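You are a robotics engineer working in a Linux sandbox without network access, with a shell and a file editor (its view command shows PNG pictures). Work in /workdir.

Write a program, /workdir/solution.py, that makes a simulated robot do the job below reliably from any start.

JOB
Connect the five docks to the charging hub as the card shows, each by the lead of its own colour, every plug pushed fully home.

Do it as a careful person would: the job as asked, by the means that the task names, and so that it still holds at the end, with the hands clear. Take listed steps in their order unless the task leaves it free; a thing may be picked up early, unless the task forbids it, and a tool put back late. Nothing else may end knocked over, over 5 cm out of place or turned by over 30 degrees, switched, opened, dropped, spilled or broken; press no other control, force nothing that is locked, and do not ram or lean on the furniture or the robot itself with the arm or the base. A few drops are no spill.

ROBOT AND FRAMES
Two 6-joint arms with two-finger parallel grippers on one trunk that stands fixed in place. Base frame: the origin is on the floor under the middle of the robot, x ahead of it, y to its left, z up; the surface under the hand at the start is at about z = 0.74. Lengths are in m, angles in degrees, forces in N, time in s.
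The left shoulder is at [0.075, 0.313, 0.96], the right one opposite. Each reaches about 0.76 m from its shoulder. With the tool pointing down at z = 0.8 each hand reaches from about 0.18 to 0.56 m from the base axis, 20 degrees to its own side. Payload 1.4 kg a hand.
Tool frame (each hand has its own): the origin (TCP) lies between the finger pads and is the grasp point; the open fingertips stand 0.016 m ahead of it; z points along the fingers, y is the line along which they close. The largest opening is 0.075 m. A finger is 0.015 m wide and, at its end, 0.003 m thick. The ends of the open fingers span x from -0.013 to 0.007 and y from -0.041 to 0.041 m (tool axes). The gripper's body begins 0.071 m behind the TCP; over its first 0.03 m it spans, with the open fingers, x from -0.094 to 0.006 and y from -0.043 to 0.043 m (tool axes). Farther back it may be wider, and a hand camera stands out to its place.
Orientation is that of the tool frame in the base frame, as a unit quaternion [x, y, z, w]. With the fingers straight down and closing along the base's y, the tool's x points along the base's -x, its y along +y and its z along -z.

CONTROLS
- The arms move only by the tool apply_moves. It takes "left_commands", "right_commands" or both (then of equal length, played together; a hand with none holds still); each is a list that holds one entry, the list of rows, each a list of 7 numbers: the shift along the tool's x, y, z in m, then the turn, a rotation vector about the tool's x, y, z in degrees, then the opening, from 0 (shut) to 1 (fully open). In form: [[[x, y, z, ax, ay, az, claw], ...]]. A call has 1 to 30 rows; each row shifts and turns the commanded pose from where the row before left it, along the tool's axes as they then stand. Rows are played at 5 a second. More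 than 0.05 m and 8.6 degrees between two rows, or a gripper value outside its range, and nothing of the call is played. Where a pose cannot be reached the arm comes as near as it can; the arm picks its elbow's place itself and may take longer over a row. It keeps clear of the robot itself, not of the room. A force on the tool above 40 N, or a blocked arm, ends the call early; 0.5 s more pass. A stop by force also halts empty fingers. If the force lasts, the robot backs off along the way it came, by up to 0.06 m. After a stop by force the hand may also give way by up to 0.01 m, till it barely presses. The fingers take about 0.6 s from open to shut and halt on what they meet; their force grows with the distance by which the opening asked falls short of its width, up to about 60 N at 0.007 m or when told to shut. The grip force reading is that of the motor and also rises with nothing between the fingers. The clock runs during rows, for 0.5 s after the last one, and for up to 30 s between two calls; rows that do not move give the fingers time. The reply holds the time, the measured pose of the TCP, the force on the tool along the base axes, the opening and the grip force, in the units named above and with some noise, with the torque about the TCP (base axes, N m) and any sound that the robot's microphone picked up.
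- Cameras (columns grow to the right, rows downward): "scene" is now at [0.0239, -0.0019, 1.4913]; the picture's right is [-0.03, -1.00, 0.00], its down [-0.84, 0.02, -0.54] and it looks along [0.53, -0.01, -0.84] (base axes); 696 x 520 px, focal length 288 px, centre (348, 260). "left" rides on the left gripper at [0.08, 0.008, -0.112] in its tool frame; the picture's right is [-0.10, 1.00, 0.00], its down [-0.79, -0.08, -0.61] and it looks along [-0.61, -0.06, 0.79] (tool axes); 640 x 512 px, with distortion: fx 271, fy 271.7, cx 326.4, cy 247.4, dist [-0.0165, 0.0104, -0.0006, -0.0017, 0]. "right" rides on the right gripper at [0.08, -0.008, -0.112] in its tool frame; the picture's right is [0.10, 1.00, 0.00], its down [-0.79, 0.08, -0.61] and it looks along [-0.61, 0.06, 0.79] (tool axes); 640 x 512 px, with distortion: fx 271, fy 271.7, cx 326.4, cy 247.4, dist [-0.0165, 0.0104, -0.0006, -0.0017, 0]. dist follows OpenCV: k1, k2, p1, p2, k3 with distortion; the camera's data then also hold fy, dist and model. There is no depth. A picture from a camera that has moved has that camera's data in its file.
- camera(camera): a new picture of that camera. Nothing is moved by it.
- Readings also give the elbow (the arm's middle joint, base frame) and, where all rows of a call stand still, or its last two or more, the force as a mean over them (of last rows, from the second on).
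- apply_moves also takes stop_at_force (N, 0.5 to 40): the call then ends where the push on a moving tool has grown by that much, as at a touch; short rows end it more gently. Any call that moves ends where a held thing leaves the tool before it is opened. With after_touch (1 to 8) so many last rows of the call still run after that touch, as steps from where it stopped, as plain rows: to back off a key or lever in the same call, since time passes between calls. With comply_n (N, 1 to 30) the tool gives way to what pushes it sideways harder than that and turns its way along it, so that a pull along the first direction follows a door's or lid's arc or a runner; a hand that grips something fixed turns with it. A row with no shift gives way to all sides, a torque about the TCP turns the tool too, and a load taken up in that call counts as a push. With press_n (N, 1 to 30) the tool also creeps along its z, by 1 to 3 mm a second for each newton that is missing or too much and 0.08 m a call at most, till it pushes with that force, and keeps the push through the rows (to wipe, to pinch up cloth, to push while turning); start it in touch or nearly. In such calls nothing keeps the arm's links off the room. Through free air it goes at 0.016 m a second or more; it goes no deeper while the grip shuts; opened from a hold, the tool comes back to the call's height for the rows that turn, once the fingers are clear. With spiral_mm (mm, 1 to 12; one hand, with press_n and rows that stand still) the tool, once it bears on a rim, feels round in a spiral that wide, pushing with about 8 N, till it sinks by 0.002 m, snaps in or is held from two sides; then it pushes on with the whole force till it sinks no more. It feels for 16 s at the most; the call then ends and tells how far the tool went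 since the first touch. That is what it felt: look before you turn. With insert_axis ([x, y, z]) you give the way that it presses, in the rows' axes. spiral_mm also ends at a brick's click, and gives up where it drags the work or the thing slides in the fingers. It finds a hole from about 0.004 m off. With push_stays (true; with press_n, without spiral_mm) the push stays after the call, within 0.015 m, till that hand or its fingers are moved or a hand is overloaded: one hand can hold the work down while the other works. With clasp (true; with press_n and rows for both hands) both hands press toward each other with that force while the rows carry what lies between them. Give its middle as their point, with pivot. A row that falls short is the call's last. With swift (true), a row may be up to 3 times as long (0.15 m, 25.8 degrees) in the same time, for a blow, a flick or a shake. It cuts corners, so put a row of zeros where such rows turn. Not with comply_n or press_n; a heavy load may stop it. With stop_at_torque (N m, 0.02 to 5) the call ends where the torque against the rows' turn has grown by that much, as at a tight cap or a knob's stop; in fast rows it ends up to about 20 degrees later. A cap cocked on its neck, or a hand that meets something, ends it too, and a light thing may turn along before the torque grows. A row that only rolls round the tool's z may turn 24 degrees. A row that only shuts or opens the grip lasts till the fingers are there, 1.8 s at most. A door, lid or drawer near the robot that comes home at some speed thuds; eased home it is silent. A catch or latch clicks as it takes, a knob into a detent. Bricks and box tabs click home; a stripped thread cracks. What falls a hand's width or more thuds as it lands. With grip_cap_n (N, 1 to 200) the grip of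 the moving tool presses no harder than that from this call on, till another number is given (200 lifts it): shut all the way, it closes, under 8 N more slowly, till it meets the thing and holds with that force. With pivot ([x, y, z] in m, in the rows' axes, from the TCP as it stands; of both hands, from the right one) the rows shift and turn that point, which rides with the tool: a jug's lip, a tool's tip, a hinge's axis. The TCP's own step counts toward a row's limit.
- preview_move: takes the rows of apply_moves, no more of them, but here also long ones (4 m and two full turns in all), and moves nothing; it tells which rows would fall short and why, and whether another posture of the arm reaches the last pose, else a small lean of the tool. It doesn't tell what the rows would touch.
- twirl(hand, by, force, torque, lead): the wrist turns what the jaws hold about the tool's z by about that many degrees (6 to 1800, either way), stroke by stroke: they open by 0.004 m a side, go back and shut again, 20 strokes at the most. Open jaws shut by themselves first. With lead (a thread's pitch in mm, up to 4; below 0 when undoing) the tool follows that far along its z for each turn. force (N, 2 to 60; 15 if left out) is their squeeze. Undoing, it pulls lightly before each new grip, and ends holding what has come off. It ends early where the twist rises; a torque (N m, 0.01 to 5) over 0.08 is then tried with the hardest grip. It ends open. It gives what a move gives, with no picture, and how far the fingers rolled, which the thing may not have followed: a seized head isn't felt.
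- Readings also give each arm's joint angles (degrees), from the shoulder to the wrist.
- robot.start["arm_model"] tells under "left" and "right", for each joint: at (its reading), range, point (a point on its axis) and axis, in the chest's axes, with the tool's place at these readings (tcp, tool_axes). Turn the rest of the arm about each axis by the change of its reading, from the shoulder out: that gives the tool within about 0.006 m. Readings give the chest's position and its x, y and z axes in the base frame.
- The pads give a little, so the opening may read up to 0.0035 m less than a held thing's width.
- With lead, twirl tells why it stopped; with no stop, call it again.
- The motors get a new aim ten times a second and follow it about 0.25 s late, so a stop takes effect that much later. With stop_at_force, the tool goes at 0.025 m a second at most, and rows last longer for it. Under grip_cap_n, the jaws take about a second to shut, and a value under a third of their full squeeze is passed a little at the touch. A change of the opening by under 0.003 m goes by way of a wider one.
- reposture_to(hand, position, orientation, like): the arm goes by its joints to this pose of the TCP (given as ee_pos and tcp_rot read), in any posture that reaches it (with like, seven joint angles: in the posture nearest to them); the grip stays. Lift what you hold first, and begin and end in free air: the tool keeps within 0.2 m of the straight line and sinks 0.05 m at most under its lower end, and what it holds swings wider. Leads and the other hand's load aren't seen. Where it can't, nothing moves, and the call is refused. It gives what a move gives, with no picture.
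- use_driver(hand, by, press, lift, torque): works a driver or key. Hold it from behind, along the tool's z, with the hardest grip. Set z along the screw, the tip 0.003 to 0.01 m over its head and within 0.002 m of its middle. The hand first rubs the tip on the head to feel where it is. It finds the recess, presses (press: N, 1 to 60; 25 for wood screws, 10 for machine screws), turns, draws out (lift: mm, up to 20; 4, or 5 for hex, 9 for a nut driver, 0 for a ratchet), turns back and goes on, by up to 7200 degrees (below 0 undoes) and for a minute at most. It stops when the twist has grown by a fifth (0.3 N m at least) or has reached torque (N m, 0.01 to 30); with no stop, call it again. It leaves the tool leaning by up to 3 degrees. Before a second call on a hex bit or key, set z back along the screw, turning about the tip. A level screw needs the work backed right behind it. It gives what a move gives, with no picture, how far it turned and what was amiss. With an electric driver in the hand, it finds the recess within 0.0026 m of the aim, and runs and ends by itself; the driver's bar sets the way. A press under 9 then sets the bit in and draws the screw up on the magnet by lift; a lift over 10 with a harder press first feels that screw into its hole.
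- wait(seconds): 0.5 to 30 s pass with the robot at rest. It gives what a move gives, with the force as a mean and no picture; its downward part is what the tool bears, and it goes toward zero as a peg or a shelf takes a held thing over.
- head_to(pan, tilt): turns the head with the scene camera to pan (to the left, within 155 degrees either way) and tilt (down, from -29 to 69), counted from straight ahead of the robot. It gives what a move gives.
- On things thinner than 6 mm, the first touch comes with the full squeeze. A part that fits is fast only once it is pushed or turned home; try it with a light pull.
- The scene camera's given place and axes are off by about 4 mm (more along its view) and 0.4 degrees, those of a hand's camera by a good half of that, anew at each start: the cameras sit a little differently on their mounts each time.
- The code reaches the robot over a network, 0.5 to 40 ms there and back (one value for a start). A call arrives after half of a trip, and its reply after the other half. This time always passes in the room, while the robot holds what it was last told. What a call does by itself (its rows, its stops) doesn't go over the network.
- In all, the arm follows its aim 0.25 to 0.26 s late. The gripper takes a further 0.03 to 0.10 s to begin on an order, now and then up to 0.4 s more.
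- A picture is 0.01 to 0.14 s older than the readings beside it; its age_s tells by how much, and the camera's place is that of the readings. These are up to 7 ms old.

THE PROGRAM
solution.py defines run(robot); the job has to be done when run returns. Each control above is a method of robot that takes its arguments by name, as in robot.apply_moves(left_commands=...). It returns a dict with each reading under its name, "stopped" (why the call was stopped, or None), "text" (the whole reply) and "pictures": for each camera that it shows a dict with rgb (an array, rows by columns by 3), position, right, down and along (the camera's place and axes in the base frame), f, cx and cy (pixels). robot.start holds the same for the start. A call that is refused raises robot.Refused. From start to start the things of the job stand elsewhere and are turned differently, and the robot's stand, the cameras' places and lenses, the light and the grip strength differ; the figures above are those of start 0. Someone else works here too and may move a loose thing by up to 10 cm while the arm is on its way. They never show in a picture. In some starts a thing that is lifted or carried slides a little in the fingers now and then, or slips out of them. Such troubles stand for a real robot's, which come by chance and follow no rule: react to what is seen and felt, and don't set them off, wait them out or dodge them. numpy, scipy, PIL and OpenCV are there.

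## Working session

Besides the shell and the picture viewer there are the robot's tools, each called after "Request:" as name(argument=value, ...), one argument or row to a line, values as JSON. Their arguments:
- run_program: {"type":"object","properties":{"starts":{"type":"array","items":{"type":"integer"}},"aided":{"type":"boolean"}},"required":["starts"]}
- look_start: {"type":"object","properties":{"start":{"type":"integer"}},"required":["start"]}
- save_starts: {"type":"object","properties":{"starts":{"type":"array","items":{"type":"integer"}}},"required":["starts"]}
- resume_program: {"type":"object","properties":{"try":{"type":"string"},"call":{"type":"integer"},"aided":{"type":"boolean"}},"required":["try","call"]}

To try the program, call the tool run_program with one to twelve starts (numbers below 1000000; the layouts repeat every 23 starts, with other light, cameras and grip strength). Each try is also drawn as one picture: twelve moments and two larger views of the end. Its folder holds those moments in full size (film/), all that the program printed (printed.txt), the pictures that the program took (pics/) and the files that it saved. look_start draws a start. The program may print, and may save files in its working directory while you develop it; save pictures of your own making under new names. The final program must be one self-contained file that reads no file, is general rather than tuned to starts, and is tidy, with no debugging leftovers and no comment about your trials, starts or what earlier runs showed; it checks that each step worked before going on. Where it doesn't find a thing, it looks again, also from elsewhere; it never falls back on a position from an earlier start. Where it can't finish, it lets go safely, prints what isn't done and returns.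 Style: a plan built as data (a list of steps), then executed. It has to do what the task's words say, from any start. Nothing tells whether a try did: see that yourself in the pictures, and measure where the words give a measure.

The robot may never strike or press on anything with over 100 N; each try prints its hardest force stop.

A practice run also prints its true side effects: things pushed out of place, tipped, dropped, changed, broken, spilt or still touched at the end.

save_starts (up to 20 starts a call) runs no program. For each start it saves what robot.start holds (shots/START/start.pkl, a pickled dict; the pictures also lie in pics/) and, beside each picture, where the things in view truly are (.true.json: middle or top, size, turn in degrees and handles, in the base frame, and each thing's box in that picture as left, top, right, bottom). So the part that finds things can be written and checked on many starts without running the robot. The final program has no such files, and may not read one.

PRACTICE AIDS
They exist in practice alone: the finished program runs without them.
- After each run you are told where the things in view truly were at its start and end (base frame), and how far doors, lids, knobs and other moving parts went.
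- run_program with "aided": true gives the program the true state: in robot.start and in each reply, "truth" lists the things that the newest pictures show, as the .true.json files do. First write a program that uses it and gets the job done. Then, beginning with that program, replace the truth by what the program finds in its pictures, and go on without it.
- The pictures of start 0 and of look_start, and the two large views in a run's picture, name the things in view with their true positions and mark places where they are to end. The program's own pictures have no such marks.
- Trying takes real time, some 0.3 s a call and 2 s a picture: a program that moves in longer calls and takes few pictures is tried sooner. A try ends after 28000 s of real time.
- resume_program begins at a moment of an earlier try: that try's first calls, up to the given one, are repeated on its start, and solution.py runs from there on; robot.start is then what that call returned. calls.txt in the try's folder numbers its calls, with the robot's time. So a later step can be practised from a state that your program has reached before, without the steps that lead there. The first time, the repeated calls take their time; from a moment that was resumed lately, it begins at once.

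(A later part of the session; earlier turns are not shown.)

View /workdir/dev/m0.png

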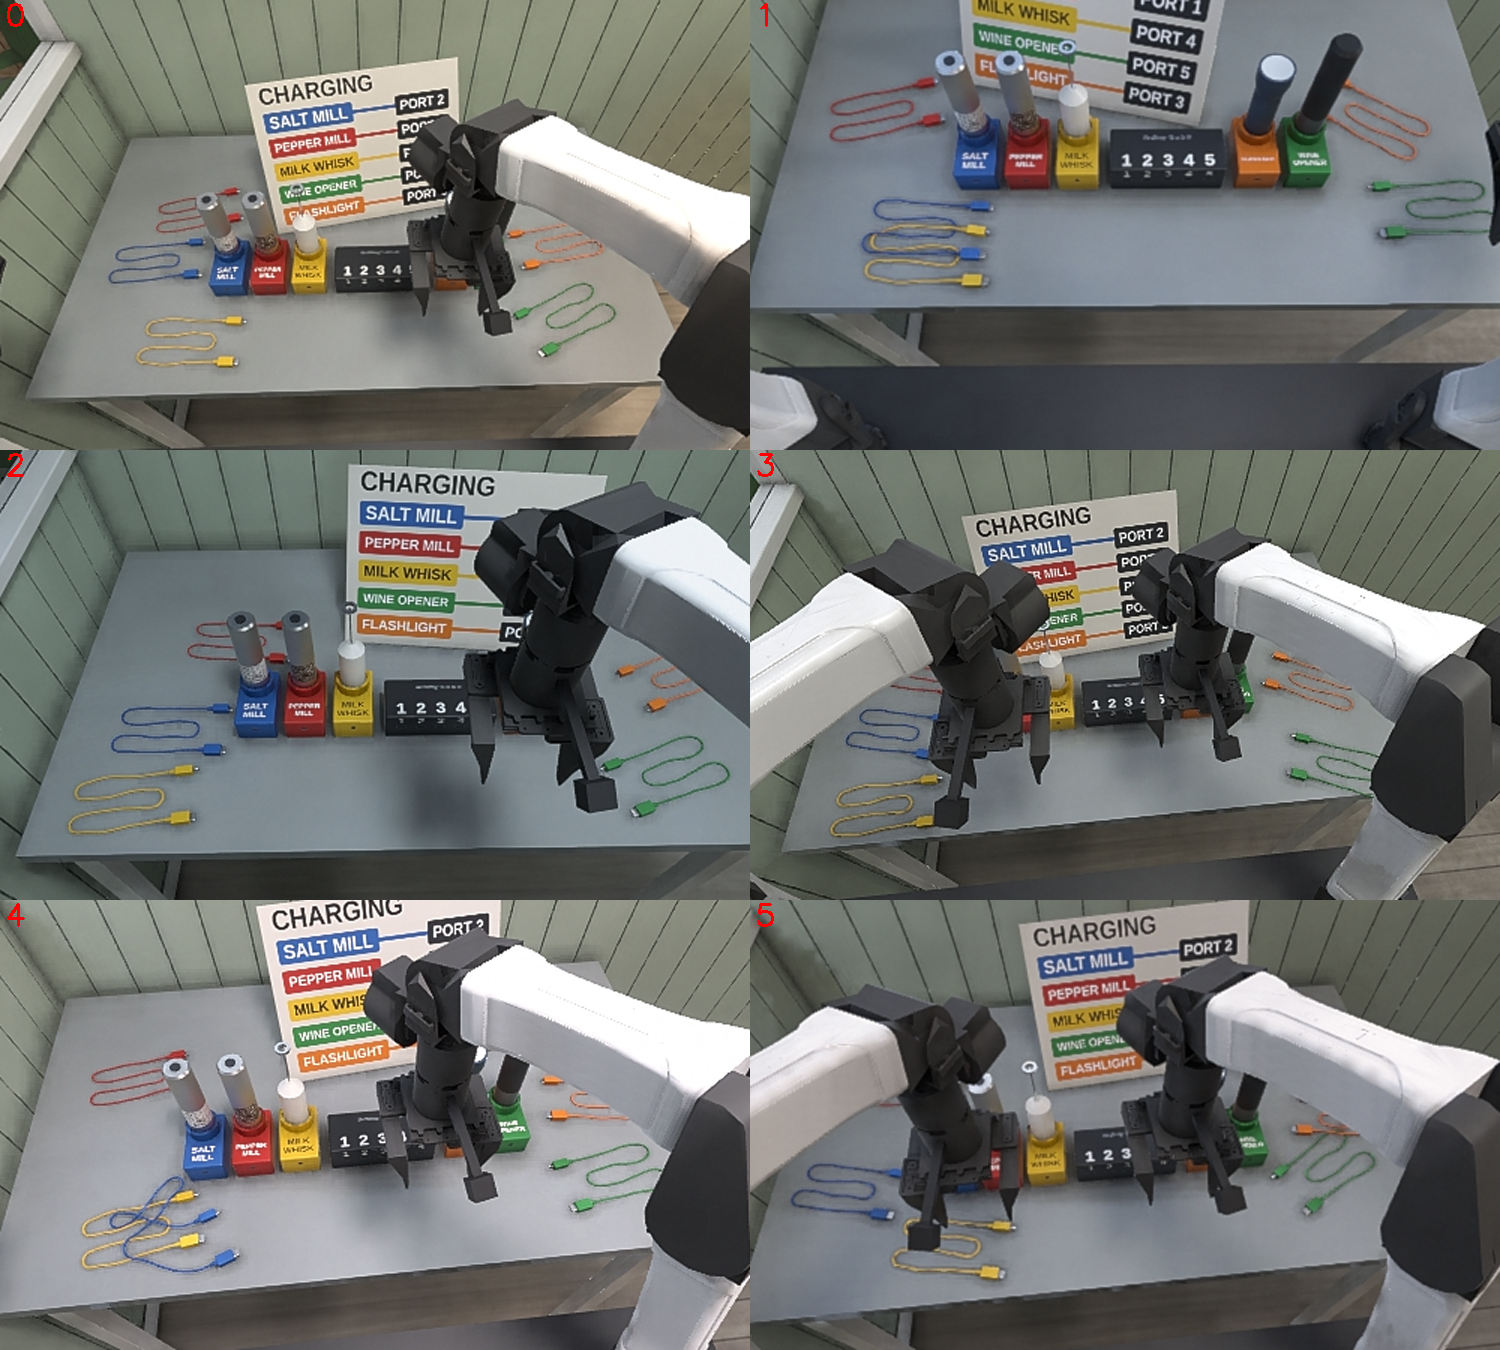

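View /workdir/dev/m1.png

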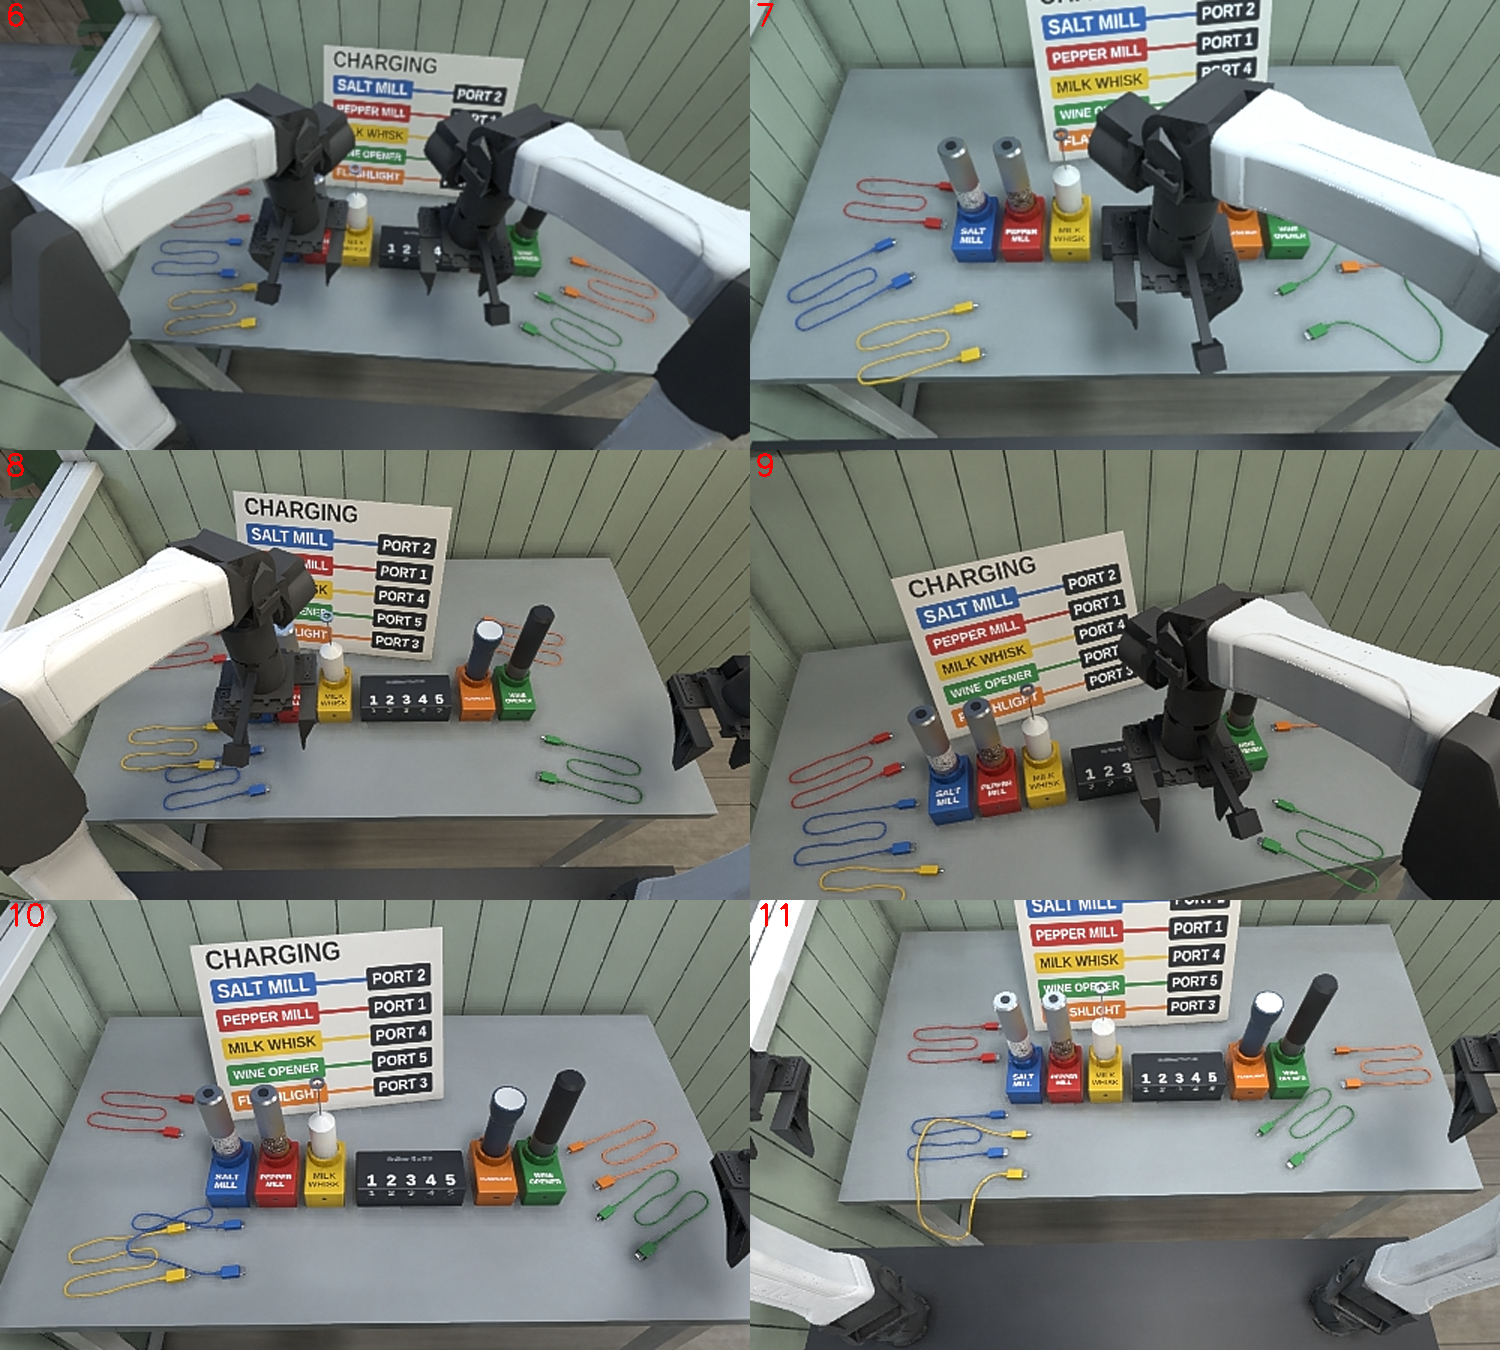

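View /workdir/dev/m2.png

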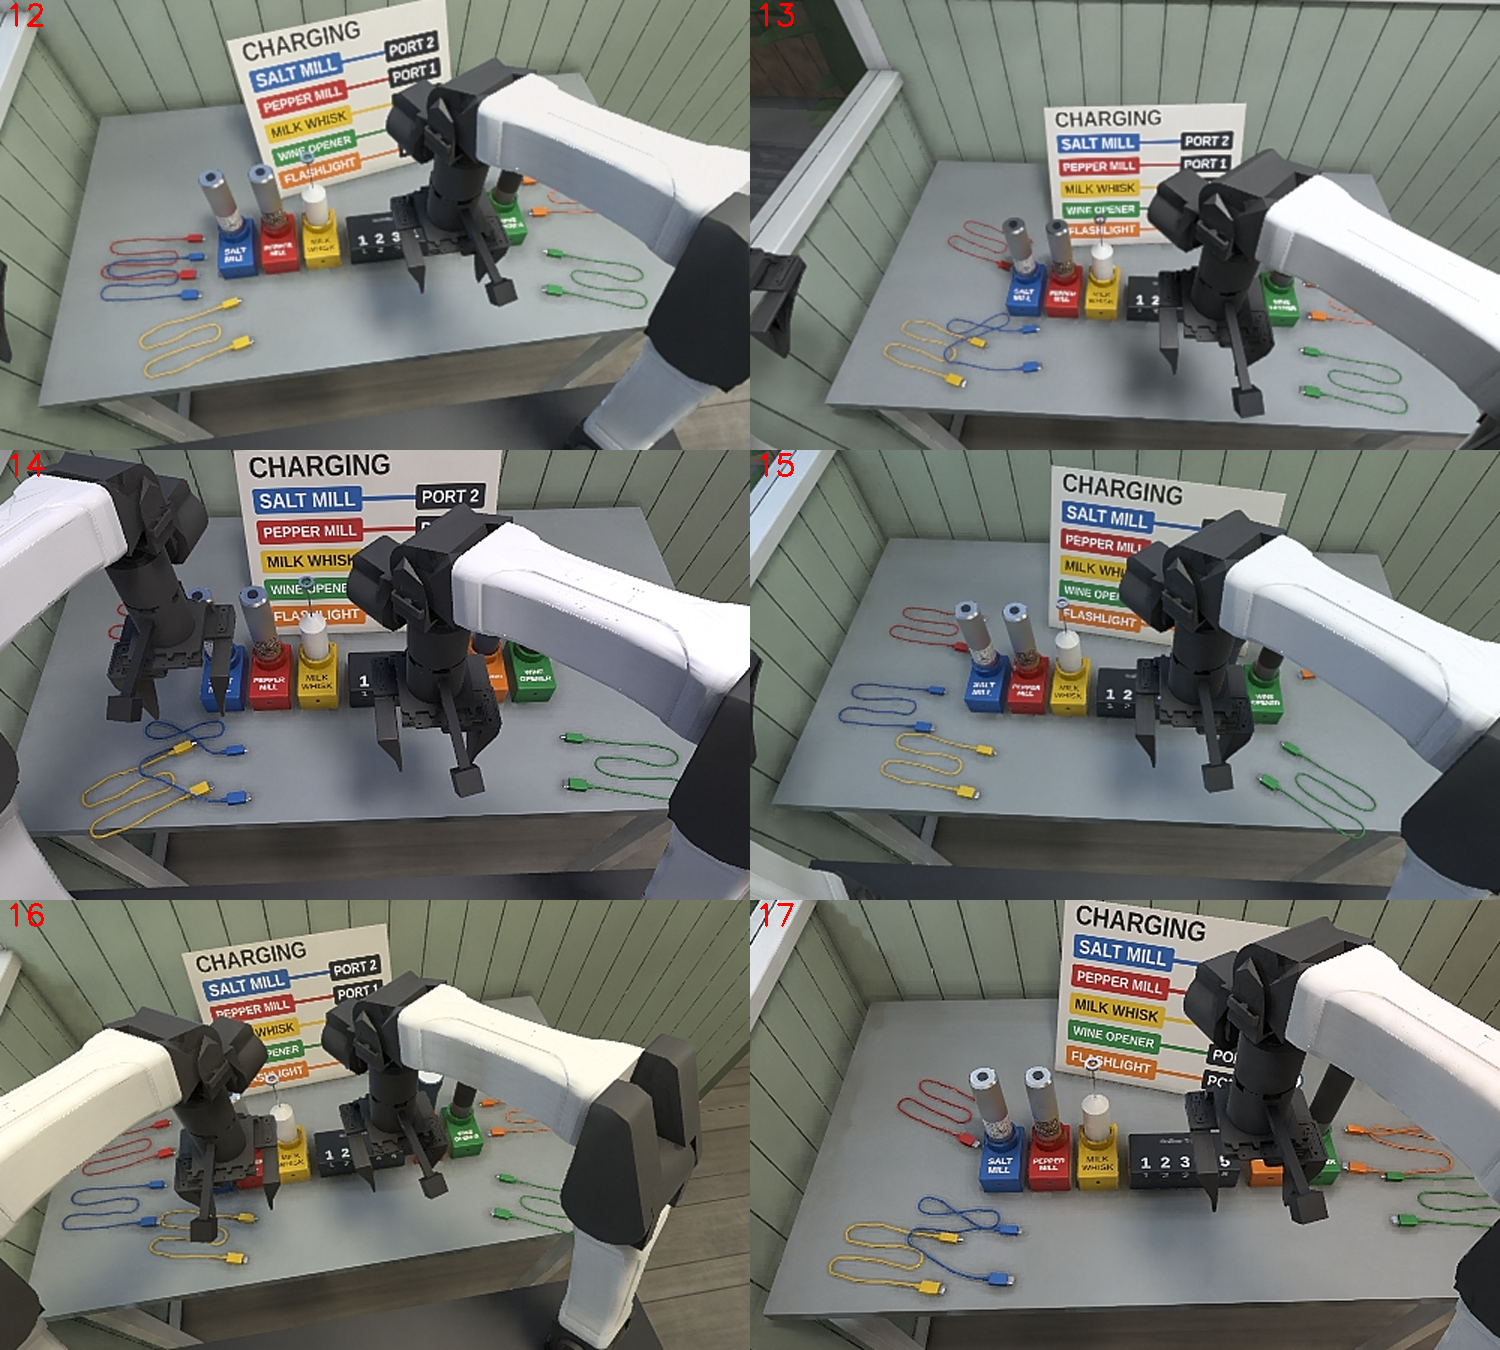

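View /workdir/dev/m3.png

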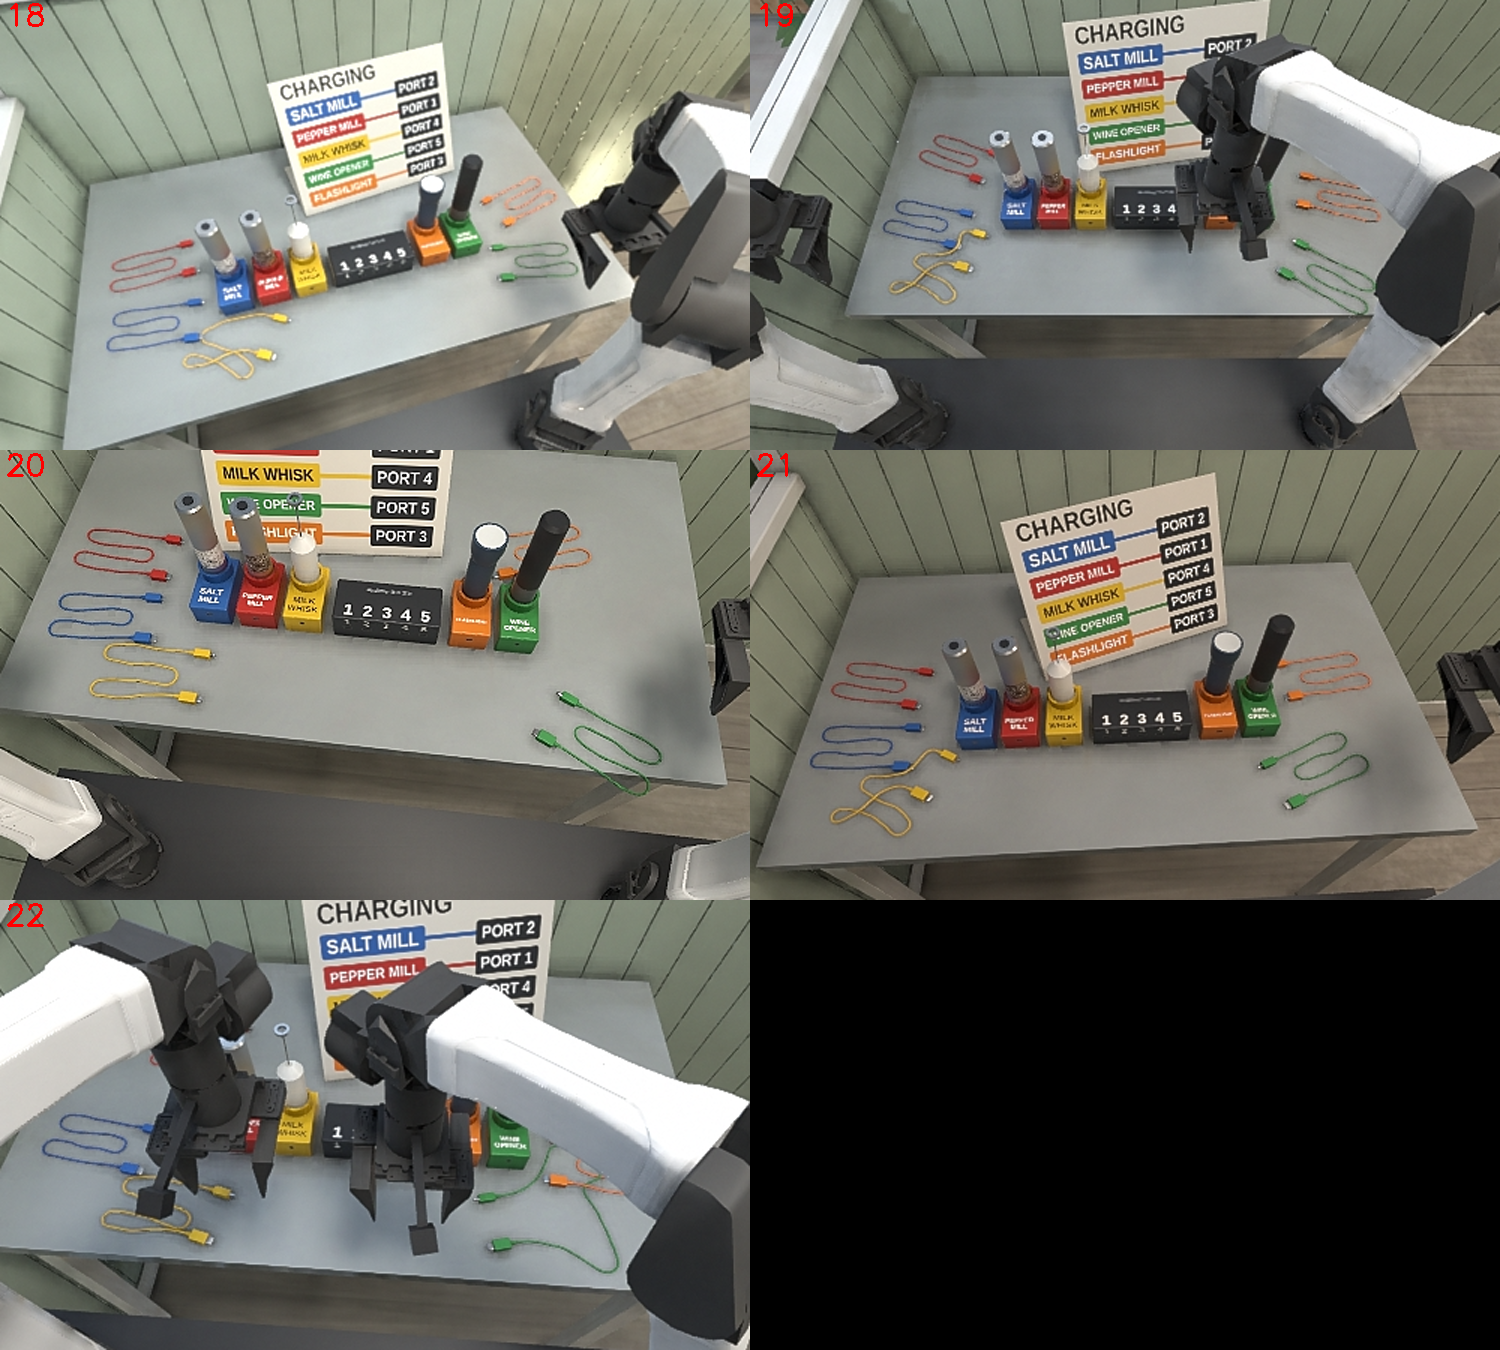

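```bash
cd /workdir; python3 - <<'E'
import json,glob,pickle
names=set()
for i in range(23):
    th={}
    for c in ['scene','left','right']:
        for t in json.load(open(f'shots/{i}/pics/000_{c}.true.json'))['things']:
            th[t['name']]=t
    names|=set(th)
    s=pickle.load(open(f'shots/{i}/start.pkl','rb'))
    out=f"{i:2d} f={s['pictures']['scene']['f']:.0f} "
    for col in ['blue','red','yellow','orange','green']:
        for k in ['hub','dock']:
            t=th.get(f'{col} {k} plug')
            out+=f"{col[0]}{k[0]}:"+(f"{t['centre'][0]:.2f},{t['centre'][1]:.2f},{t['yaw']:.0f}"+("" if t['tilt']==90 and t['centre'][2]==0.746 else f"[{t['tilt']},{t['centre'][2]}]")+" " if t else '- ')
    print(out)
    if i in (1,):
        for n,t in th.items():
            if 'plug' not in n and 'lead' not in n: print(t)
print(names)
E
```

```text
 0 f=288 bh:0.53,0.37,-176 bd:0.62,0.37,-176 rh:0.69,0.30,-168 rd:0.77,0.32,-168 yh:0.34,0.27,178 yd:0.42,0.26,178 oh:0.54,-0.33,11 od:0.62,-0.32,11 gh:0.34,-0.32,25 gd:0.42,-0.29,25 
 1 f=352 bh:0.36,0.23,175 bd:0.45,0.22,175 rh:0.62,0.32,-166 rd:0.70,0.34,-166 yh:0.32,0.22,178 yd:0.40,0.22,171 oh:0.63,-0.34,-35 od:0.70,-0.39,-35 gh:0.40,-0.42,3 gd:0.48,-0.41,3 
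{'name': 'cordless wine opener', 'centre': [0.559, -0.292, 0.875], 'size': [0.042, 0.042, 0.178], 'yaw': -90.0, 'tilt': 0, 'foot_top_z': [0.786, 0.964], 'box': [379, 324, 395, 380]}
 2 f=361 bh:0.51,0.25,178 bd:0.59,0.25,178 rh:0.70,0.16,176 rd:- yh:0.39,0.28,-174 yd:0.47,0.29,-174 oh:0.58,-0.50,23 od:0.66,-0.47,23 gh:0.39,-0.42,20 gd:0.46,-0.39,20 
 3 f=283 bh:0.45,0.34,165 bd:0.53,0.32,165 rh:- rd:0.67,0.28,163 yh:0.31,0.31,-178 yd:0.39,0.32,-178 oh:0.55,-0.39,-29 od:0.62,-0.43,-29 gh:0.33,-0.38,-23 gd:0.41,-0.41,-23 
 4 f=333 bh:0.33,0.19,-158 bd:0.41,0.23,-158 rh:0.69,0.29,-171 rd:0.78,0.31,-171 yh:0.37,0.25,-171 yd:0.45,0.27,-171 oh:0.55,-0.40,-6 od:0.63,-0.41,-6 gh:0.36,-0.39,10 gd:0.44,-0.37,10 
 5 f=320 bh:0.45,0.36,166 bd:0.53,0.34,166 rh:- rd:- yh:0.32,0.17,168 yd:0.40,0.15,168 oh:0.55,-0.42,-10 od:0.63,-0.45,-26 gh:0.39,-0.39,31 gd:0.46,-0.35,31 
 6 f=263 bh:0.44,0.34,-177 bd:0.53,0.35,-177 rh:0.59,0.34,-168 rd:0.68,0.36,-168 yh:0.33,0.27,-169 yd:0.41,0.29,-169 oh:0.45,-0.39,-20 od:0.53,-0.42,-20 gh:0.36,-0.29,-28 gd:0.43,-0.33,-28 
 7 f=341 bh:0.45,0.35,-149 bd:0.52,0.39,-149 rh:0.56,0.31,172 rd:0.64,0.30,172 yh:0.31,0.22,-165 yd:0.39,0.24,-165 oh:0.46,-0.39,5 od:0.55,-0.39,5 gh:0.34,-0.32,24 gd:0.42,-0.28,24 
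 8 f=287 bh:0.33,0.21,-168 bd:0.41,0.23,-168 rh:0.65,0.33,-172 rd:- yh:0.39,0.31,-180[89,0.746] yd:0.47,0.31,-179 oh:0.67,-0.25,-16 od:0.75,-0.28,-16 gh:0.35,-0.33,-18 gd:0.43,-0.35,-18 
 9 f=329 bh:0.45,0.26,178 bd:0.53,0.26,178 rh:0.61,0.29,-162 rd:0.69,0.32,-162 yh:0.32,0.23,168 yd:0.40,0.21,168 oh:0.57,-0.44,-6 od:0.65,-0.45,-6 gh:0.34,-0.33,-38 gd:0.40,-0.38,-38 
10 f=347 bh:0.36,0.21,-174 bd:0.45,0.22,-174 rh:0.64,0.36,172 rd:0.73,0.35,172 yh:0.36,0.29,-170 yd:0.44,0.31,-170 oh:0.52,-0.41,23 od:0.60,-0.38,23 gh:0.39,-0.44,34 gd:0.46,-0.39,34 
11 f=285 bh:0.37,0.23,-178 bd:0.46,0.23,-178 rh:0.59,0.26,-179 rd:0.68,0.27,-179 yh:0.33,0.19,178 yd:0.41,0.19,178 oh:0.51,-0.48,3 od:0.59,-0.47,3 gh:0.34,-0.34,36 gd:0.41,-0.28,36 
12 f=300 bh:0.45,0.27,174 bd:0.54,0.27,176 rh:0.50,0.28,174 rd:0.58,0.27,174 yh:0.34,0.17,-166 yd:0.43,0.20,-166 oh:0.55,-0.43,-4 od:0.64,-0.43,-4 gh:0.37,-0.40,-20 gd:0.45,-0.42,-20 
13 f=282 bh:0.37,0.20,-169 bd:0.45,0.21,-169 rh:0.61,0.30,158 rd:- yh:0.33,0.33,163 yd:0.41,0.31,163 oh:0.51,-0.37,-4 od:0.59,-0.38,-4 gh:0.34,-0.33,-11 gd:0.42,-0.34,-11 
14 f=342 bh:0.32,0.19,-174 bd:0.40,0.20,-174 rh:0.64,0.29,178 rd:0.73,0.29,178 yh:0.34,0.25,-155 yd:0.41,0.29,-155 oh:- od:- gh:0.32,-0.33,-9 gd:0.41,-0.34,-9 
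15 f=305 bh:0.44,0.39,176 bd:0.52,0.38,176 rh:0.64,0.36,170 rd:0.72,0.34,170 yh:0.31,0.28,169 yd:0.40,0.26,169 oh:0.60,-0.35,11 od:- gh:0.36,-0.24,-35 gd:0.43,-0.29,-35 
16 f=278 bh:0.43,0.36,175 bd:0.52,0.35,175 rh:0.60,0.34,-171 rd:0.68,0.35,-171 yh:0.33,0.19,165 yd:0.41,0.17,165 oh:0.53,-0.37,-3 od:0.61,-0.38,-3 gh:0.34,-0.32,-25 gd:0.41,-0.35,-25 
17 f=346 bh:0.32,0.17,174 bd:0.41,0.16,174 rh:0.59,0.25,150 rd:- yh:0.31,0.27,169 yd:0.40,0.25,169 oh:0.51,-0.42,-13 od:0.59,-0.44,-13 gh:0.41,-0.47,-3 gd:0.49,-0.48,-3 
18 f=264 bh:0.45,0.23,172 bd:0.53,0.22,172 rh:0.61,0.23,-179 rd:0.70,0.23,-179 yh:0.37,0.09,149 yd:0.44,0.05,149 oh:0.54,-0.53,15 od:0.63,-0.51,15 gh:0.40,-0.45,-11 gd:0.48,-0.47,-11 
19 f=260 bh:0.44,0.37,166 bd:0.52,0.35,166 rh:0.62,0.35,157 rd:0.70,0.31,157 yh:0.39,0.34,163 yd:0.47,0.31,163 oh:0.55,-0.41,-15 od:0.63,-0.43,-15 gh:0.37,-0.34,-33 gd:0.44,-0.38,-33 
20 f=329 bh:0.43,0.44,-177 bd:0.52,0.45,-177 rh:0.57,0.45,176 rd:0.65,0.45,176 yh:0.33,0.34,177 yd:0.41,0.33,177 oh:0.64,-0.17,18 od:0.72,-0.15,18 gh:0.33,-0.24,-28 gd:0.40,-0.28,-28 
21 f=315 bh:0.45,0.36,176 bd:0.53,0.36,176 rh:0.59,0.37,167 rd:0.67,0.36,167 yh:0.39,0.32,152 yd:0.47,0.28,152 oh:0.57,-0.38,8 od:0.65,-0.37,8 gh:0.34,-0.32,22 gd:0.42,-0.29,22 
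22 f=341 bh:0.43,0.44,171 bd:0.51,0.43,171 rh:0.69,0.30,-173 rd:- yh:0.32,0.29,167 yd:0.40,0.27,167 oh:0.46,-0.27,-6 od:0.55,-0.28,-6 gh:0.34,-0.17,14 gd:0.42,-0.15,14 
{'red charging lead', 'cordless pepper mill', 'cordless wine opener', 'yellow hub plug', 'yellow charging lead', 'cordless salt mill', 'cordless milk whisk', 'blue hub plug', 'blue dock plug', 'red hub plug', 'red dock plug', 'yellow dock plug', 'orange hub plug', 'cordless flashlight', 'orange charging lead', 'blue charging lead', 'green dock plug', 'orange dock plug', 'green charging lead', 'green hub plug'}
```

Request:
look_start(
  start=10,
)

```text
clock: 0.0
left_ee_pos: [0.2536, 0.4769, 0.9732]
left_tcp_rot: [-0.004, 1.0, 0.005, -0.003]
left_contact_force: [-0.4, 0.3, -0.1]
left_wrist_torque: [0.0, 0.01, 0.06]
left_finger_gap: 0.0752
left_grasp_force: 0.0
left_joint angles: [-36.4, 5.3, 0.0, 100.7, 74.0, 90.7, -35.8]
left_elbow: [0.0954, 0.3237, 1.2215]
right_ee_pos: [0.2704, -0.449, 0.9743]
right_tcp_rot: [0.004, 1.0, 0.0, -0.011]
right_contact_force: [-0.7, 0.1, -0.4]
right_wrist_torque: [0.02, 0.02, -0.03]
right_finger_gap: 0.075
right_grasp_force: 0.0
right_joint angles: [-30.1, 5.9, 0.0, 99.8, 75.3, 90.6, -29.6]
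right_elbow: [0.0988, -0.3245, 1.2232]
chest position: [0.0001, 0.0, 0.9602]
chest axes: [[1.0, 0.0, 0.0], [0.0, 1.0, 0.0], [0.0, 0.0, 1.0]]
head pan, tilt: [-0.8, 56.3]
pictures: runs/003_start10/pics/000_scene.png, runs/003_start10/pics/000_right.png, runs/003_start10/pics/000_left.png
```

```bash
cd /workdir; python3 - <<'E'
import json,glob,pickle
import numpy as np
for i in range(23):
    th={}
    for c in ['scene','left','right']:
        for t in json.load(open(f'shots/{i}/pics/000_{c}.true.json'))['things']:
            th[t['name']]=t
    s=pickle.load(open(f'shots/{i}/start.pkl','rb'))
    print(i,[(n[9:13],t['centre'][:2],t['yaw']) for n,t in th.items() if 'cordless' in n], np.round(s['pictures']['scene']['position'],3), s['head pan, tilt'], s['left_ee_pos'], s['right_ee_pos'], s['pictures']['left']['f'])
    if i==10:
        for n,t in th.items():
            if 'cordless' in n or 'dock plug' in n: print(t)
E
```

```text
0 [('flas', [0.559, -0.162], -90.0)] [ 0.024 -0.002  1.491] [-1.6, 57.7] [0.2347, 0.4936, 1.027] [0.3137, -0.113, 0.9771] 271.0
1 [('wine', [0.559, -0.292], -90.0)] [ 0.012 -0.     1.48 ] [-0.3, 67.8] [0.2529, 0.4774, 0.974] [0.2717, -0.4494, 0.9751] 271.0
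2 [('flas', [0.609, -0.262], -90.0), ('milk', [0.609, 0.022], -90.0)] [ 2.600e-02 -1.000e-03  1.493e+00] [-0.9, 56.2] [0.2673, 0.4559, 0.9725] [0.294, -0.1575, 1.0277] 271.0
3 [('flas', [0.559, -0.212], -90.0), ('wine', [0.559, -0.292], -90.0)] [ 0.021 -0.007  1.488] [-6.0, 60.0] [0.248, 0.11, 1.0256] [0.3072, -0.1308, 0.9773] 271.0
4 [('flas', [0.559, -0.212], -90.0)] [ 0.02  -0.007  1.488] [-5.9, 60.5] [0.252, 0.4767, 0.9723] [0.3133, -0.1108, 0.978] 271.0
5 [('pepp', [0.559, 0.152], -90.0), ('flas', [0.559, -0.212], -90.0), ('salt', [0.559, 0.232], -90.0)] [ 0.022 -0.007  1.489] [-5.9, 59.3] [0.3044, 0.1329, 0.9772] [0.3115, -0.1152, 0.9775] 271.0
6 [('pepp', [0.559, 0.152], -90.0)] [0.02  0.005 1.488] [4.1, 60.8] [0.3108, 0.1296, 0.9784] [0.312, -0.1126, 0.9775] 271.0
7 [('flas', [0.559, -0.212], -90.0)] [ 2.000e-02 -1.000e-03  1.487e+00] [-0.7, 61.0] [0.2514, 0.4737, 1.0225] [0.2642, -0.0692, 0.9775] 271.0
8 [('pepp', [0.559, 0.152], -90.0), ('salt', [0.559, 0.232], -90.0)] [ 0.021 -0.     1.488] [-0.4, 60.1] [0.3061, 0.1273, 0.9786] [0.2717, -0.4482, 0.9748] 271.0
9 [('flas', [0.559, -0.262], -90.0)] [ 0.028 -0.015  1.499] [-11.5, 51.8] [0.269, 0.4544, 1.0157] [0.2981, -0.147, 0.9766] 271.0
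10 [('wine', [0.559, -0.292], -90.0)] [ 2.500e-02 -1.000e-03  1.493e+00] [-0.8, 56.3] [0.2536, 0.4769, 0.9732] [0.2704, -0.449, 0.9743] 271.0
{'name': 'blue dock plug', 'centre': [0.446, 0.22, 0.746], 'size': [0.014, 0.012, 0.034], 'yaw': -174.0, 'tilt': 90, 'foot_top_z': [0.74, 0.752]}
{'name': 'red dock plug', 'centre': [0.726, 0.346, 0.746], 'size': [0.014, 0.012, 0.034], 'yaw': 172.0, 'tilt': 90, 'foot_top_z': [0.74, 0.752]}
{'name': 'yellow dock plug', 'centre': [0.44, 0.308, 0.746], 'size': [0.014, 0.012, 0.038], 'yaw': -170.0, 'tilt': 90, 'foot_top_z': [0.74, 0.752]}
{'name': 'green dock plug', 'centre': [0.46, -0.394, 0.746], 'size': [0.014, 0.012, 0.038], 'yaw': 34.0, 'tilt': 90, 'foot_top_z': [0.74, 0.752], 'box': [332, 253, 360, 269]}
{'name': 'orange dock plug', 'centre': [0.599, -0.376, 0.746], 'size': [0.014, 0.012, 0.034], 'yaw': 23.0, 'tilt': 90, 'foot_top_z': [0.74, 0.752], 'box': [336, 313, 359, 325]}
{'name': 'cordless wine opener', 'centre': [0.559, -0.292, 0.875], 'size': [0.042, 0.042, 0.178], 'yaw': -90.0, 'tilt': 0, 'foot_top_z': [0.786, 0.964], 'box': [440, 434, 454, 450]}
11 [('wine', [0.559, -0.342], -90.0)] [ 1.000e-02 -1.000e-03  1.479e+00] [-1.2, 68.8] [0.2684, 0.455, 0.9747] [0.2576, -0.471, 1.0042] 271.0
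12 [('wine', [0.559, -0.342], -90.0)] [ 0.02  -0.009  1.487] [-8.1, 61.0] [0.268, 0.454, 0.9746] [0.2959, -0.1507, 0.9772] 271.0
13 [('milk', [0.559, 0.072], -90.0), ('wine', [0.559, -0.292], -90.0)] [0.027 0.003 1.495] [2.7, 54.5] [0.2531, 0.473, 1.0275] [0.2569, -0.0877, 1.016] 271.0
14 [('salt', [0.559, 0.232], -90.0), ('pepp', [0.559, 0.152], -90.0), ('milk', [0.559, 0.072], -90.0)] [ 0.02  -0.002  1.488] [-1.7, 60.8] [0.3424, 0.2011, 0.9776] [0.2657, -0.0711, 0.9769] 271.0
15 [('flas', [0.559, -0.162], -90.0), ('wine', [0.559, -0.242], -90.0)] [0.021 0.003 1.488] [2.3, 60.4] [0.2344, 0.4928, 1.0193] [0.2664, -0.0533, 1.0017] 271.0
16 [('pepp', [0.559, 0.152], -90.0)] [ 0.02  -0.011  1.488] [-9.6, 60.2] [0.3102, 0.1233, 0.9772] [0.3162, -0.0995, 0.9779] 271.0
17 [('flas', [0.559, -0.262], -90.0), ('wine', [0.559, -0.342], -90.0)] [ 0.024 -0.002  1.491] [-1.4, 58.0] [0.2687, 0.4549, 1.0167] [0.301, -0.1447, 1.0114] 271.0
18 [('wine', [0.559, -0.392], -90.0)] [ 0.02  -0.02   1.491] [-16.6, 58.2] [0.2808, 0.4325, 1.013] [0.2412, -0.4883, 0.9751] 271.0
19 [('flas', [0.559, -0.212], -90.0)] [ 0.014 -0.     1.482] [0.0, 65.8] [0.2538, 0.4769, 0.9737] [0.3039, -0.1322, 0.9775] 271.0
20 [('wine', [0.559, -0.192], -90.0)] [0.01  0.006 1.479] [6.2, 68.8] [0.2166, 0.511, 1.025] [0.2945, -0.4053, 0.9738] 271.0
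21 [('wine', [0.559, -0.292], -90.0)] [ 0.023 -0.004  1.491] [-3.2, 58.1] [0.2544, 0.4776, 0.9745] [0.2741, -0.4508, 1.0234] 271.0
22 [('pepp', [0.559, 0.252], -90.0), ('flas', [0.559, -0.112], -90.0)] [0.02  0.005 1.488] [3.9, 60.6] [0.2804, 0.1824, 0.9993] [0.27, -0.0137, 0.978] 271.0
```

View /workdir/runs/003_start10/pics/000_scene.png

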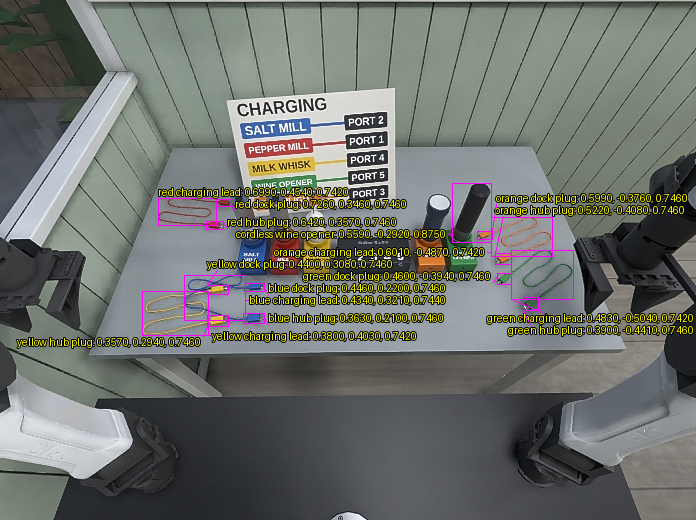

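```bash
cd /workdir; cat > dev/base.py <<'E'
import pickle, time
import numpy as np
from scipy.spatial.transform import Rotation as Rot

def down(yaw=0.0, tilt=0.0, roll=0.0):
    R0 = np.diag([-1.0, 1.0, -1.0])
    return (Rot.from_euler('z', yaw, degrees=True) * Rot.from_euler('x', roll, degrees=True) * Rot.from_euler('y', -tilt, degrees=True)).as_matrix() @ R0

class Rec:
    def __init__(s, robot):
        s.r = robot; s.log = []; s.last = robot.start
        s.cmd = {h: s.pose(h) for h in ('left', 'right')}
        s.claw = {'left': 1.0, 'right': 1.0}
    def pose(s, h):
        return np.array(s.last[h + '_ee_pos']), Rot.from_quat(s.last[h + '_tcp_rot']).as_matrix()
    def call(s, name, **kw):
        t = time.time()
        r = getattr(s.r, name)(**kw)
        if 'left_ee_pos' in r: s.last = r
        s.log.append((name, kw, r))
        print(len(s.log), name, 'real %.2f' % (time.time() - t), 'clock', r.get('clock'), 'pics', list(r.get('pictures', {})), 'stopped', r.get('stopped'))
        return r
    def rows(s, h, p, R, claw, step=0.04, turn=8):
        p0, R0 = s.cmd[h]
        rv = Rot.from_matrix(R0.T @ R).as_rotvec(degrees=True)
        n = int(max(1, np.ceil(np.linalg.norm(p - p0) / step), np.ceil(np.linalg.norm(rv) / turn)))
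        out = []; Rc = R0
        for i in range(n):
            out.append([*(Rc.T @ (p - p0) / n), *(rv / n), claw])
            Rc = Rc @ Rot.from_rotvec(rv / n, degrees=True).as_matrix()
        return [[float(v) for v in r] for r in out]
    def go(s, h, p, R=None, claw=None, step=0.04, hold=0, **kw):
        p = np.array(p, float)
        if R is None: R = s.cmd[h][1]
        if claw is None: claw = s.claw[h]
        rows = s.rows(h, p, R, claw, step) + [[0] * 6 + [claw]] * hold
        while rows:
            r = s.call('apply_moves', **{h + '_commands': [rows[:30]]}, **kw); rows = rows[30:]
        s.cmd[h] = (p, R); s.claw[h] = claw
        pm, Rm = s.pose(h)
        print('   ', h, 'cmd', p.round(4), 'err mm', ((pm - p) * 1000).round(1), 'deg', Rot.from_matrix(Rm @ R.T).as_rotvec(degrees=True).round(2), 'F', r[h + '_contact_force'], 'q', r[h + '_joint angles'], 'gap', r[h+'_finger_gap'])
        return r
    def save(s, name='log.pkl'):
        pickle.dump((s.r.start, s.log), open(name, 'wb'))
E
cat dev/base.py > solution.py; cat >> solution.py <<'E'

def run(robot):
    a = Rec(robot)
    r = a.go('right', [0.33, -0.2, 0.90], down(0, 20))
    print(r['text']); print(r.keys()); print(r.get('truth'))
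    a.go('right', [0.33, -0.2, 0.90])
    a.go('right', [0.33, -0.2, 0.90])
    a.call('camera', camera='right')
    a.go('right', [0.42, -0.25, 0.80], down(0, 30), hold=2)
    a.call('camera', camera='right')
    a.go('right', [0.45, -0.25, 0.78], down(0, 35), hold=2)
    a.call('camera', camera='right')
    a.go('right', [0.45, -0.07, 0.78], down(0, 35), hold=2)
    a.call('camera', camera='right')
    a.go('right', [0.38, -0.07, 0.85], down(0, 20), hold=2)
    a.call('camera', camera='right')
    a.go('right', [0.40, -0.42, 0.85], down(0, 0), hold=2)
    a.go('right', [0.41, -0.42, 0.77], down(0, 0), hold=2)
    r = a.call('camera', camera='right')
    print(r['text']); print(r.keys())
    a.go('left', [0.35, 0.25, 0.88], down(0, 20))
    a.go('left', [0.45, 0.15, 0.79], down(0, 35), hold=2)
    a.call('camera', camera='left')
    a.go('left', [0.38, 0.22, 0.79], down(0, 0), hold=2)
    a.call('camera', camera='left')
    r = a.call('head_to', pan=0, tilt=55)
    r = a.call('preview_move', left_commands=[[[-0.45,0,0,0,0,0,1]]])
    print(r)
    a.save()
E
```

```text
(no output)
```

Request:
run_program(
  starts=[10],
  aided=true,
)

```text
start 10: the program ran to its end; ended at 22 s after 22 calls; force stops 0; side effects: none; picture: runs/004_start10/film.png
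truly, at the start (base frame, m): blue charging lead middle [0.434, 0.321, 0.744]; blue hub plug middle [0.363, 0.21, 0.746], turned -174.0 degrees; blue dock plug middle [0.446, 0.22, 0.746], turned -174.0 degrees; red charging lead middle [0.699, 0.454, 0.742]; red hub plug middle [0.642, 0.357, 0.746], turned 172.0 degrees; red dock plug middle [0.726, 0.346, 0.746], turned 172.0 degrees; yellow charging lead middle [0.38, 0.403, 0.742]; yellow hub plug middle [0.357, 0.294, 0.746], turned -170.0 degrees; yellow dock plug middle [0.44, 0.308, 0.746], turned -170.0 degrees; green charging lead middle [0.483, -0.504, 0.742]; green hub plug middle [0.39, -0.441, 0.746], turned 34.0 degrees; green dock plug middle [0.46, -0.394, 0.746], turned 34.0 degrees; orange charging lead middle [0.601, -0.487, 0.742]; orange hub plug middle [0.522, -0.408, 0.746], turned 23.0 degrees; orange dock plug middle [0.599, -0.376, 0.746], turned 23.0 degrees; cordless wine opener middle [0.559, -0.292, 0.875], turned -90.0 degrees
truly, at the end (base frame, m): blue charging lead middle [0.434, 0.321, 0.744]; blue hub plug middle [0.363, 0.21, 0.746], turned -174.0 degrees; blue dock plug middle [0.446, 0.22, 0.746], turned -174.0 degrees; red charging lead middle [0.699, 0.454, 0.742]; red dock plug middle [0.726, 0.346, 0.746], turned 172.0 degrees; yellow charging lead middle [0.38, 0.403, 0.742]; yellow hub plug middle [0.357, 0.294, 0.746], turned -170.0 degrees; yellow dock plug middle [0.44, 0.308, 0.746], turned -170.0 degrees; green charging lead middle [0.483, -0.504, 0.742]; green hub plug middle [0.39, -0.441, 0.746], turned 34.0 degrees; green dock plug middle [0.46, -0.394, 0.746], turned 34.0 degrees; orange charging lead middle [0.601, -0.487, 0.742]; orange hub plug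 middle [0.522, -0.408, 0.746], turned 23.0 degrees; orange dock plug middle [0.599, -0.376, 0.746], turned 23.0 degrees; cordless salt mill middle [0.559, 0.232, 0.862], turned -90.0 degrees; cordless pepper mill middle [0.559, 0.152, 0.862], turned -90.0 degrees
.48, 0.268, 0.742], [0.466, 0.386, 0.742], [0.394, 0.378, 0.747], [0.36, 0.237, 0.746]], 'top_z': 0.748}, {'name': 'blue hub plug', 'centre': [0.363, 0.21, 0.746], 'size': [0.018, 0.012, 0.037], 'yaw': -174.0, 'tilt': 90, 'foot_top_z': [0.74, 0.752]}, {'name': 'blue dock plug', 'centre': [0.446, 0.22, 0.746], 'size': [0.014, 0.012, 0.034], 'yaw': -174.0, 'tilt': 90, 'foot_top_z': [0.74, 0.752]}, {'name': 'red charging lead', 'centre': [0.699, 0.454, 0.742], 'corners': [[0.745, 0.514, 0.742], [0.672, 0.525, 0.742], [0.646, 0.384, 0.746], [0.729, 0.371, 0.746]], 'top_z': 0.746}, {'name': 'red hub plug', 'centre': [0.642, 0.357, 0.746], 'size': [0.018, 0.012, 0.037], 'yaw': 172.0, 'tilt': 90, 'foot_top_z': [0.74, 0.752]}, {'name': 'red dock plug', 'centre': [0.726, 0.346, 0.746], 'size': [0.014, 0.012, 0.034], 'yaw': 172.0, 'tilt': 90, 'foot_top_z': [0.74, 0.752]}, {'name': 'yellow charging lead', 'centre': [0.38, 0.403, 0.742], 'corners': [[0.435, 0.335, 0.746], [0.404, 0.474, 0.742], [0.328, 0.459, 0.742], [0.353, 0.32, 0.746]], 'top_z': 0.746}, {'name': 'yellow hub plug', 'centre': [0.357, 0.294, 0.746], 'size': [0.018, 0.012, 0.037], 'yaw': -170.0, 'tilt': 90, 'foot_top_z': [0.74, 0.752]}, {'name': 'yellow dock plug', 'centre': [0.44, 0.308, 0.746], 'size': [0.014, 0.012, 0.038], 'yaw': -170.0, 'tilt': 90, 'foot_top_z': [0.74, 0.752]}, {'name': 'green charging lead', 'centre': [0.483, -0.504, 0.742], 'corners': [[0.551, -0.534, 0.742], [0.475, -0.416, 0.746], [0.405, -0.463, 0.746], [0.484, -0.58, 0.742]], 'top_z':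 0.746}, {'name': 'green hub plug', 'centre': [0.39, -0.441, 0.746], 'size': [0.018, 0.012, 0.037], 'yaw': 34.0, 'tilt': 90, 'foot_top_z': [0.74, 0.752]}, {'name': 'green dock plug', 'centre': [0.46, -0.394, 0.746], 'size': [0.014, 0.012, 0.038], 'yaw': 34.0, 'tilt': 90, 'foot_top_z': [0.74, 0.752]}, {'name': 'orange charging lead', 'centre': [0.601, -0.487, 0.742], 'corners': [[0.666, -0.53, 0.742], [0.609, -0.399, 0.746], [0.532, -0.432, 0.746], [0.593, -0.563, 0.742]], 'top_z': 0.746}, {'name': 'orange hub plug', 'centre': [0.522, -0.408, 0.746], 'size': [0.018, 0.012, 0.037], 'yaw': 23.0, 'tilt': 90, 'foot_top_z': [0.74, 0.752]}, {'name': 'orange dock plug', 'centre': [0.599, -0.376, 0.746], 'size': [0.014, 0.012, 0.034], 'yaw': 23.0, 'tilt': 90, 'foot_top_z': [0.74, 0.752]}, {'name': 'cordless salt mill', 'centre': [0.559, 0.232, 0.862], 'size': [0.042, 0.042, 0.152], 'yaw': -90.0, 'tilt': 0, 'foot_top_z': [0.786, 0.938]}], 'pictures': {}}
```

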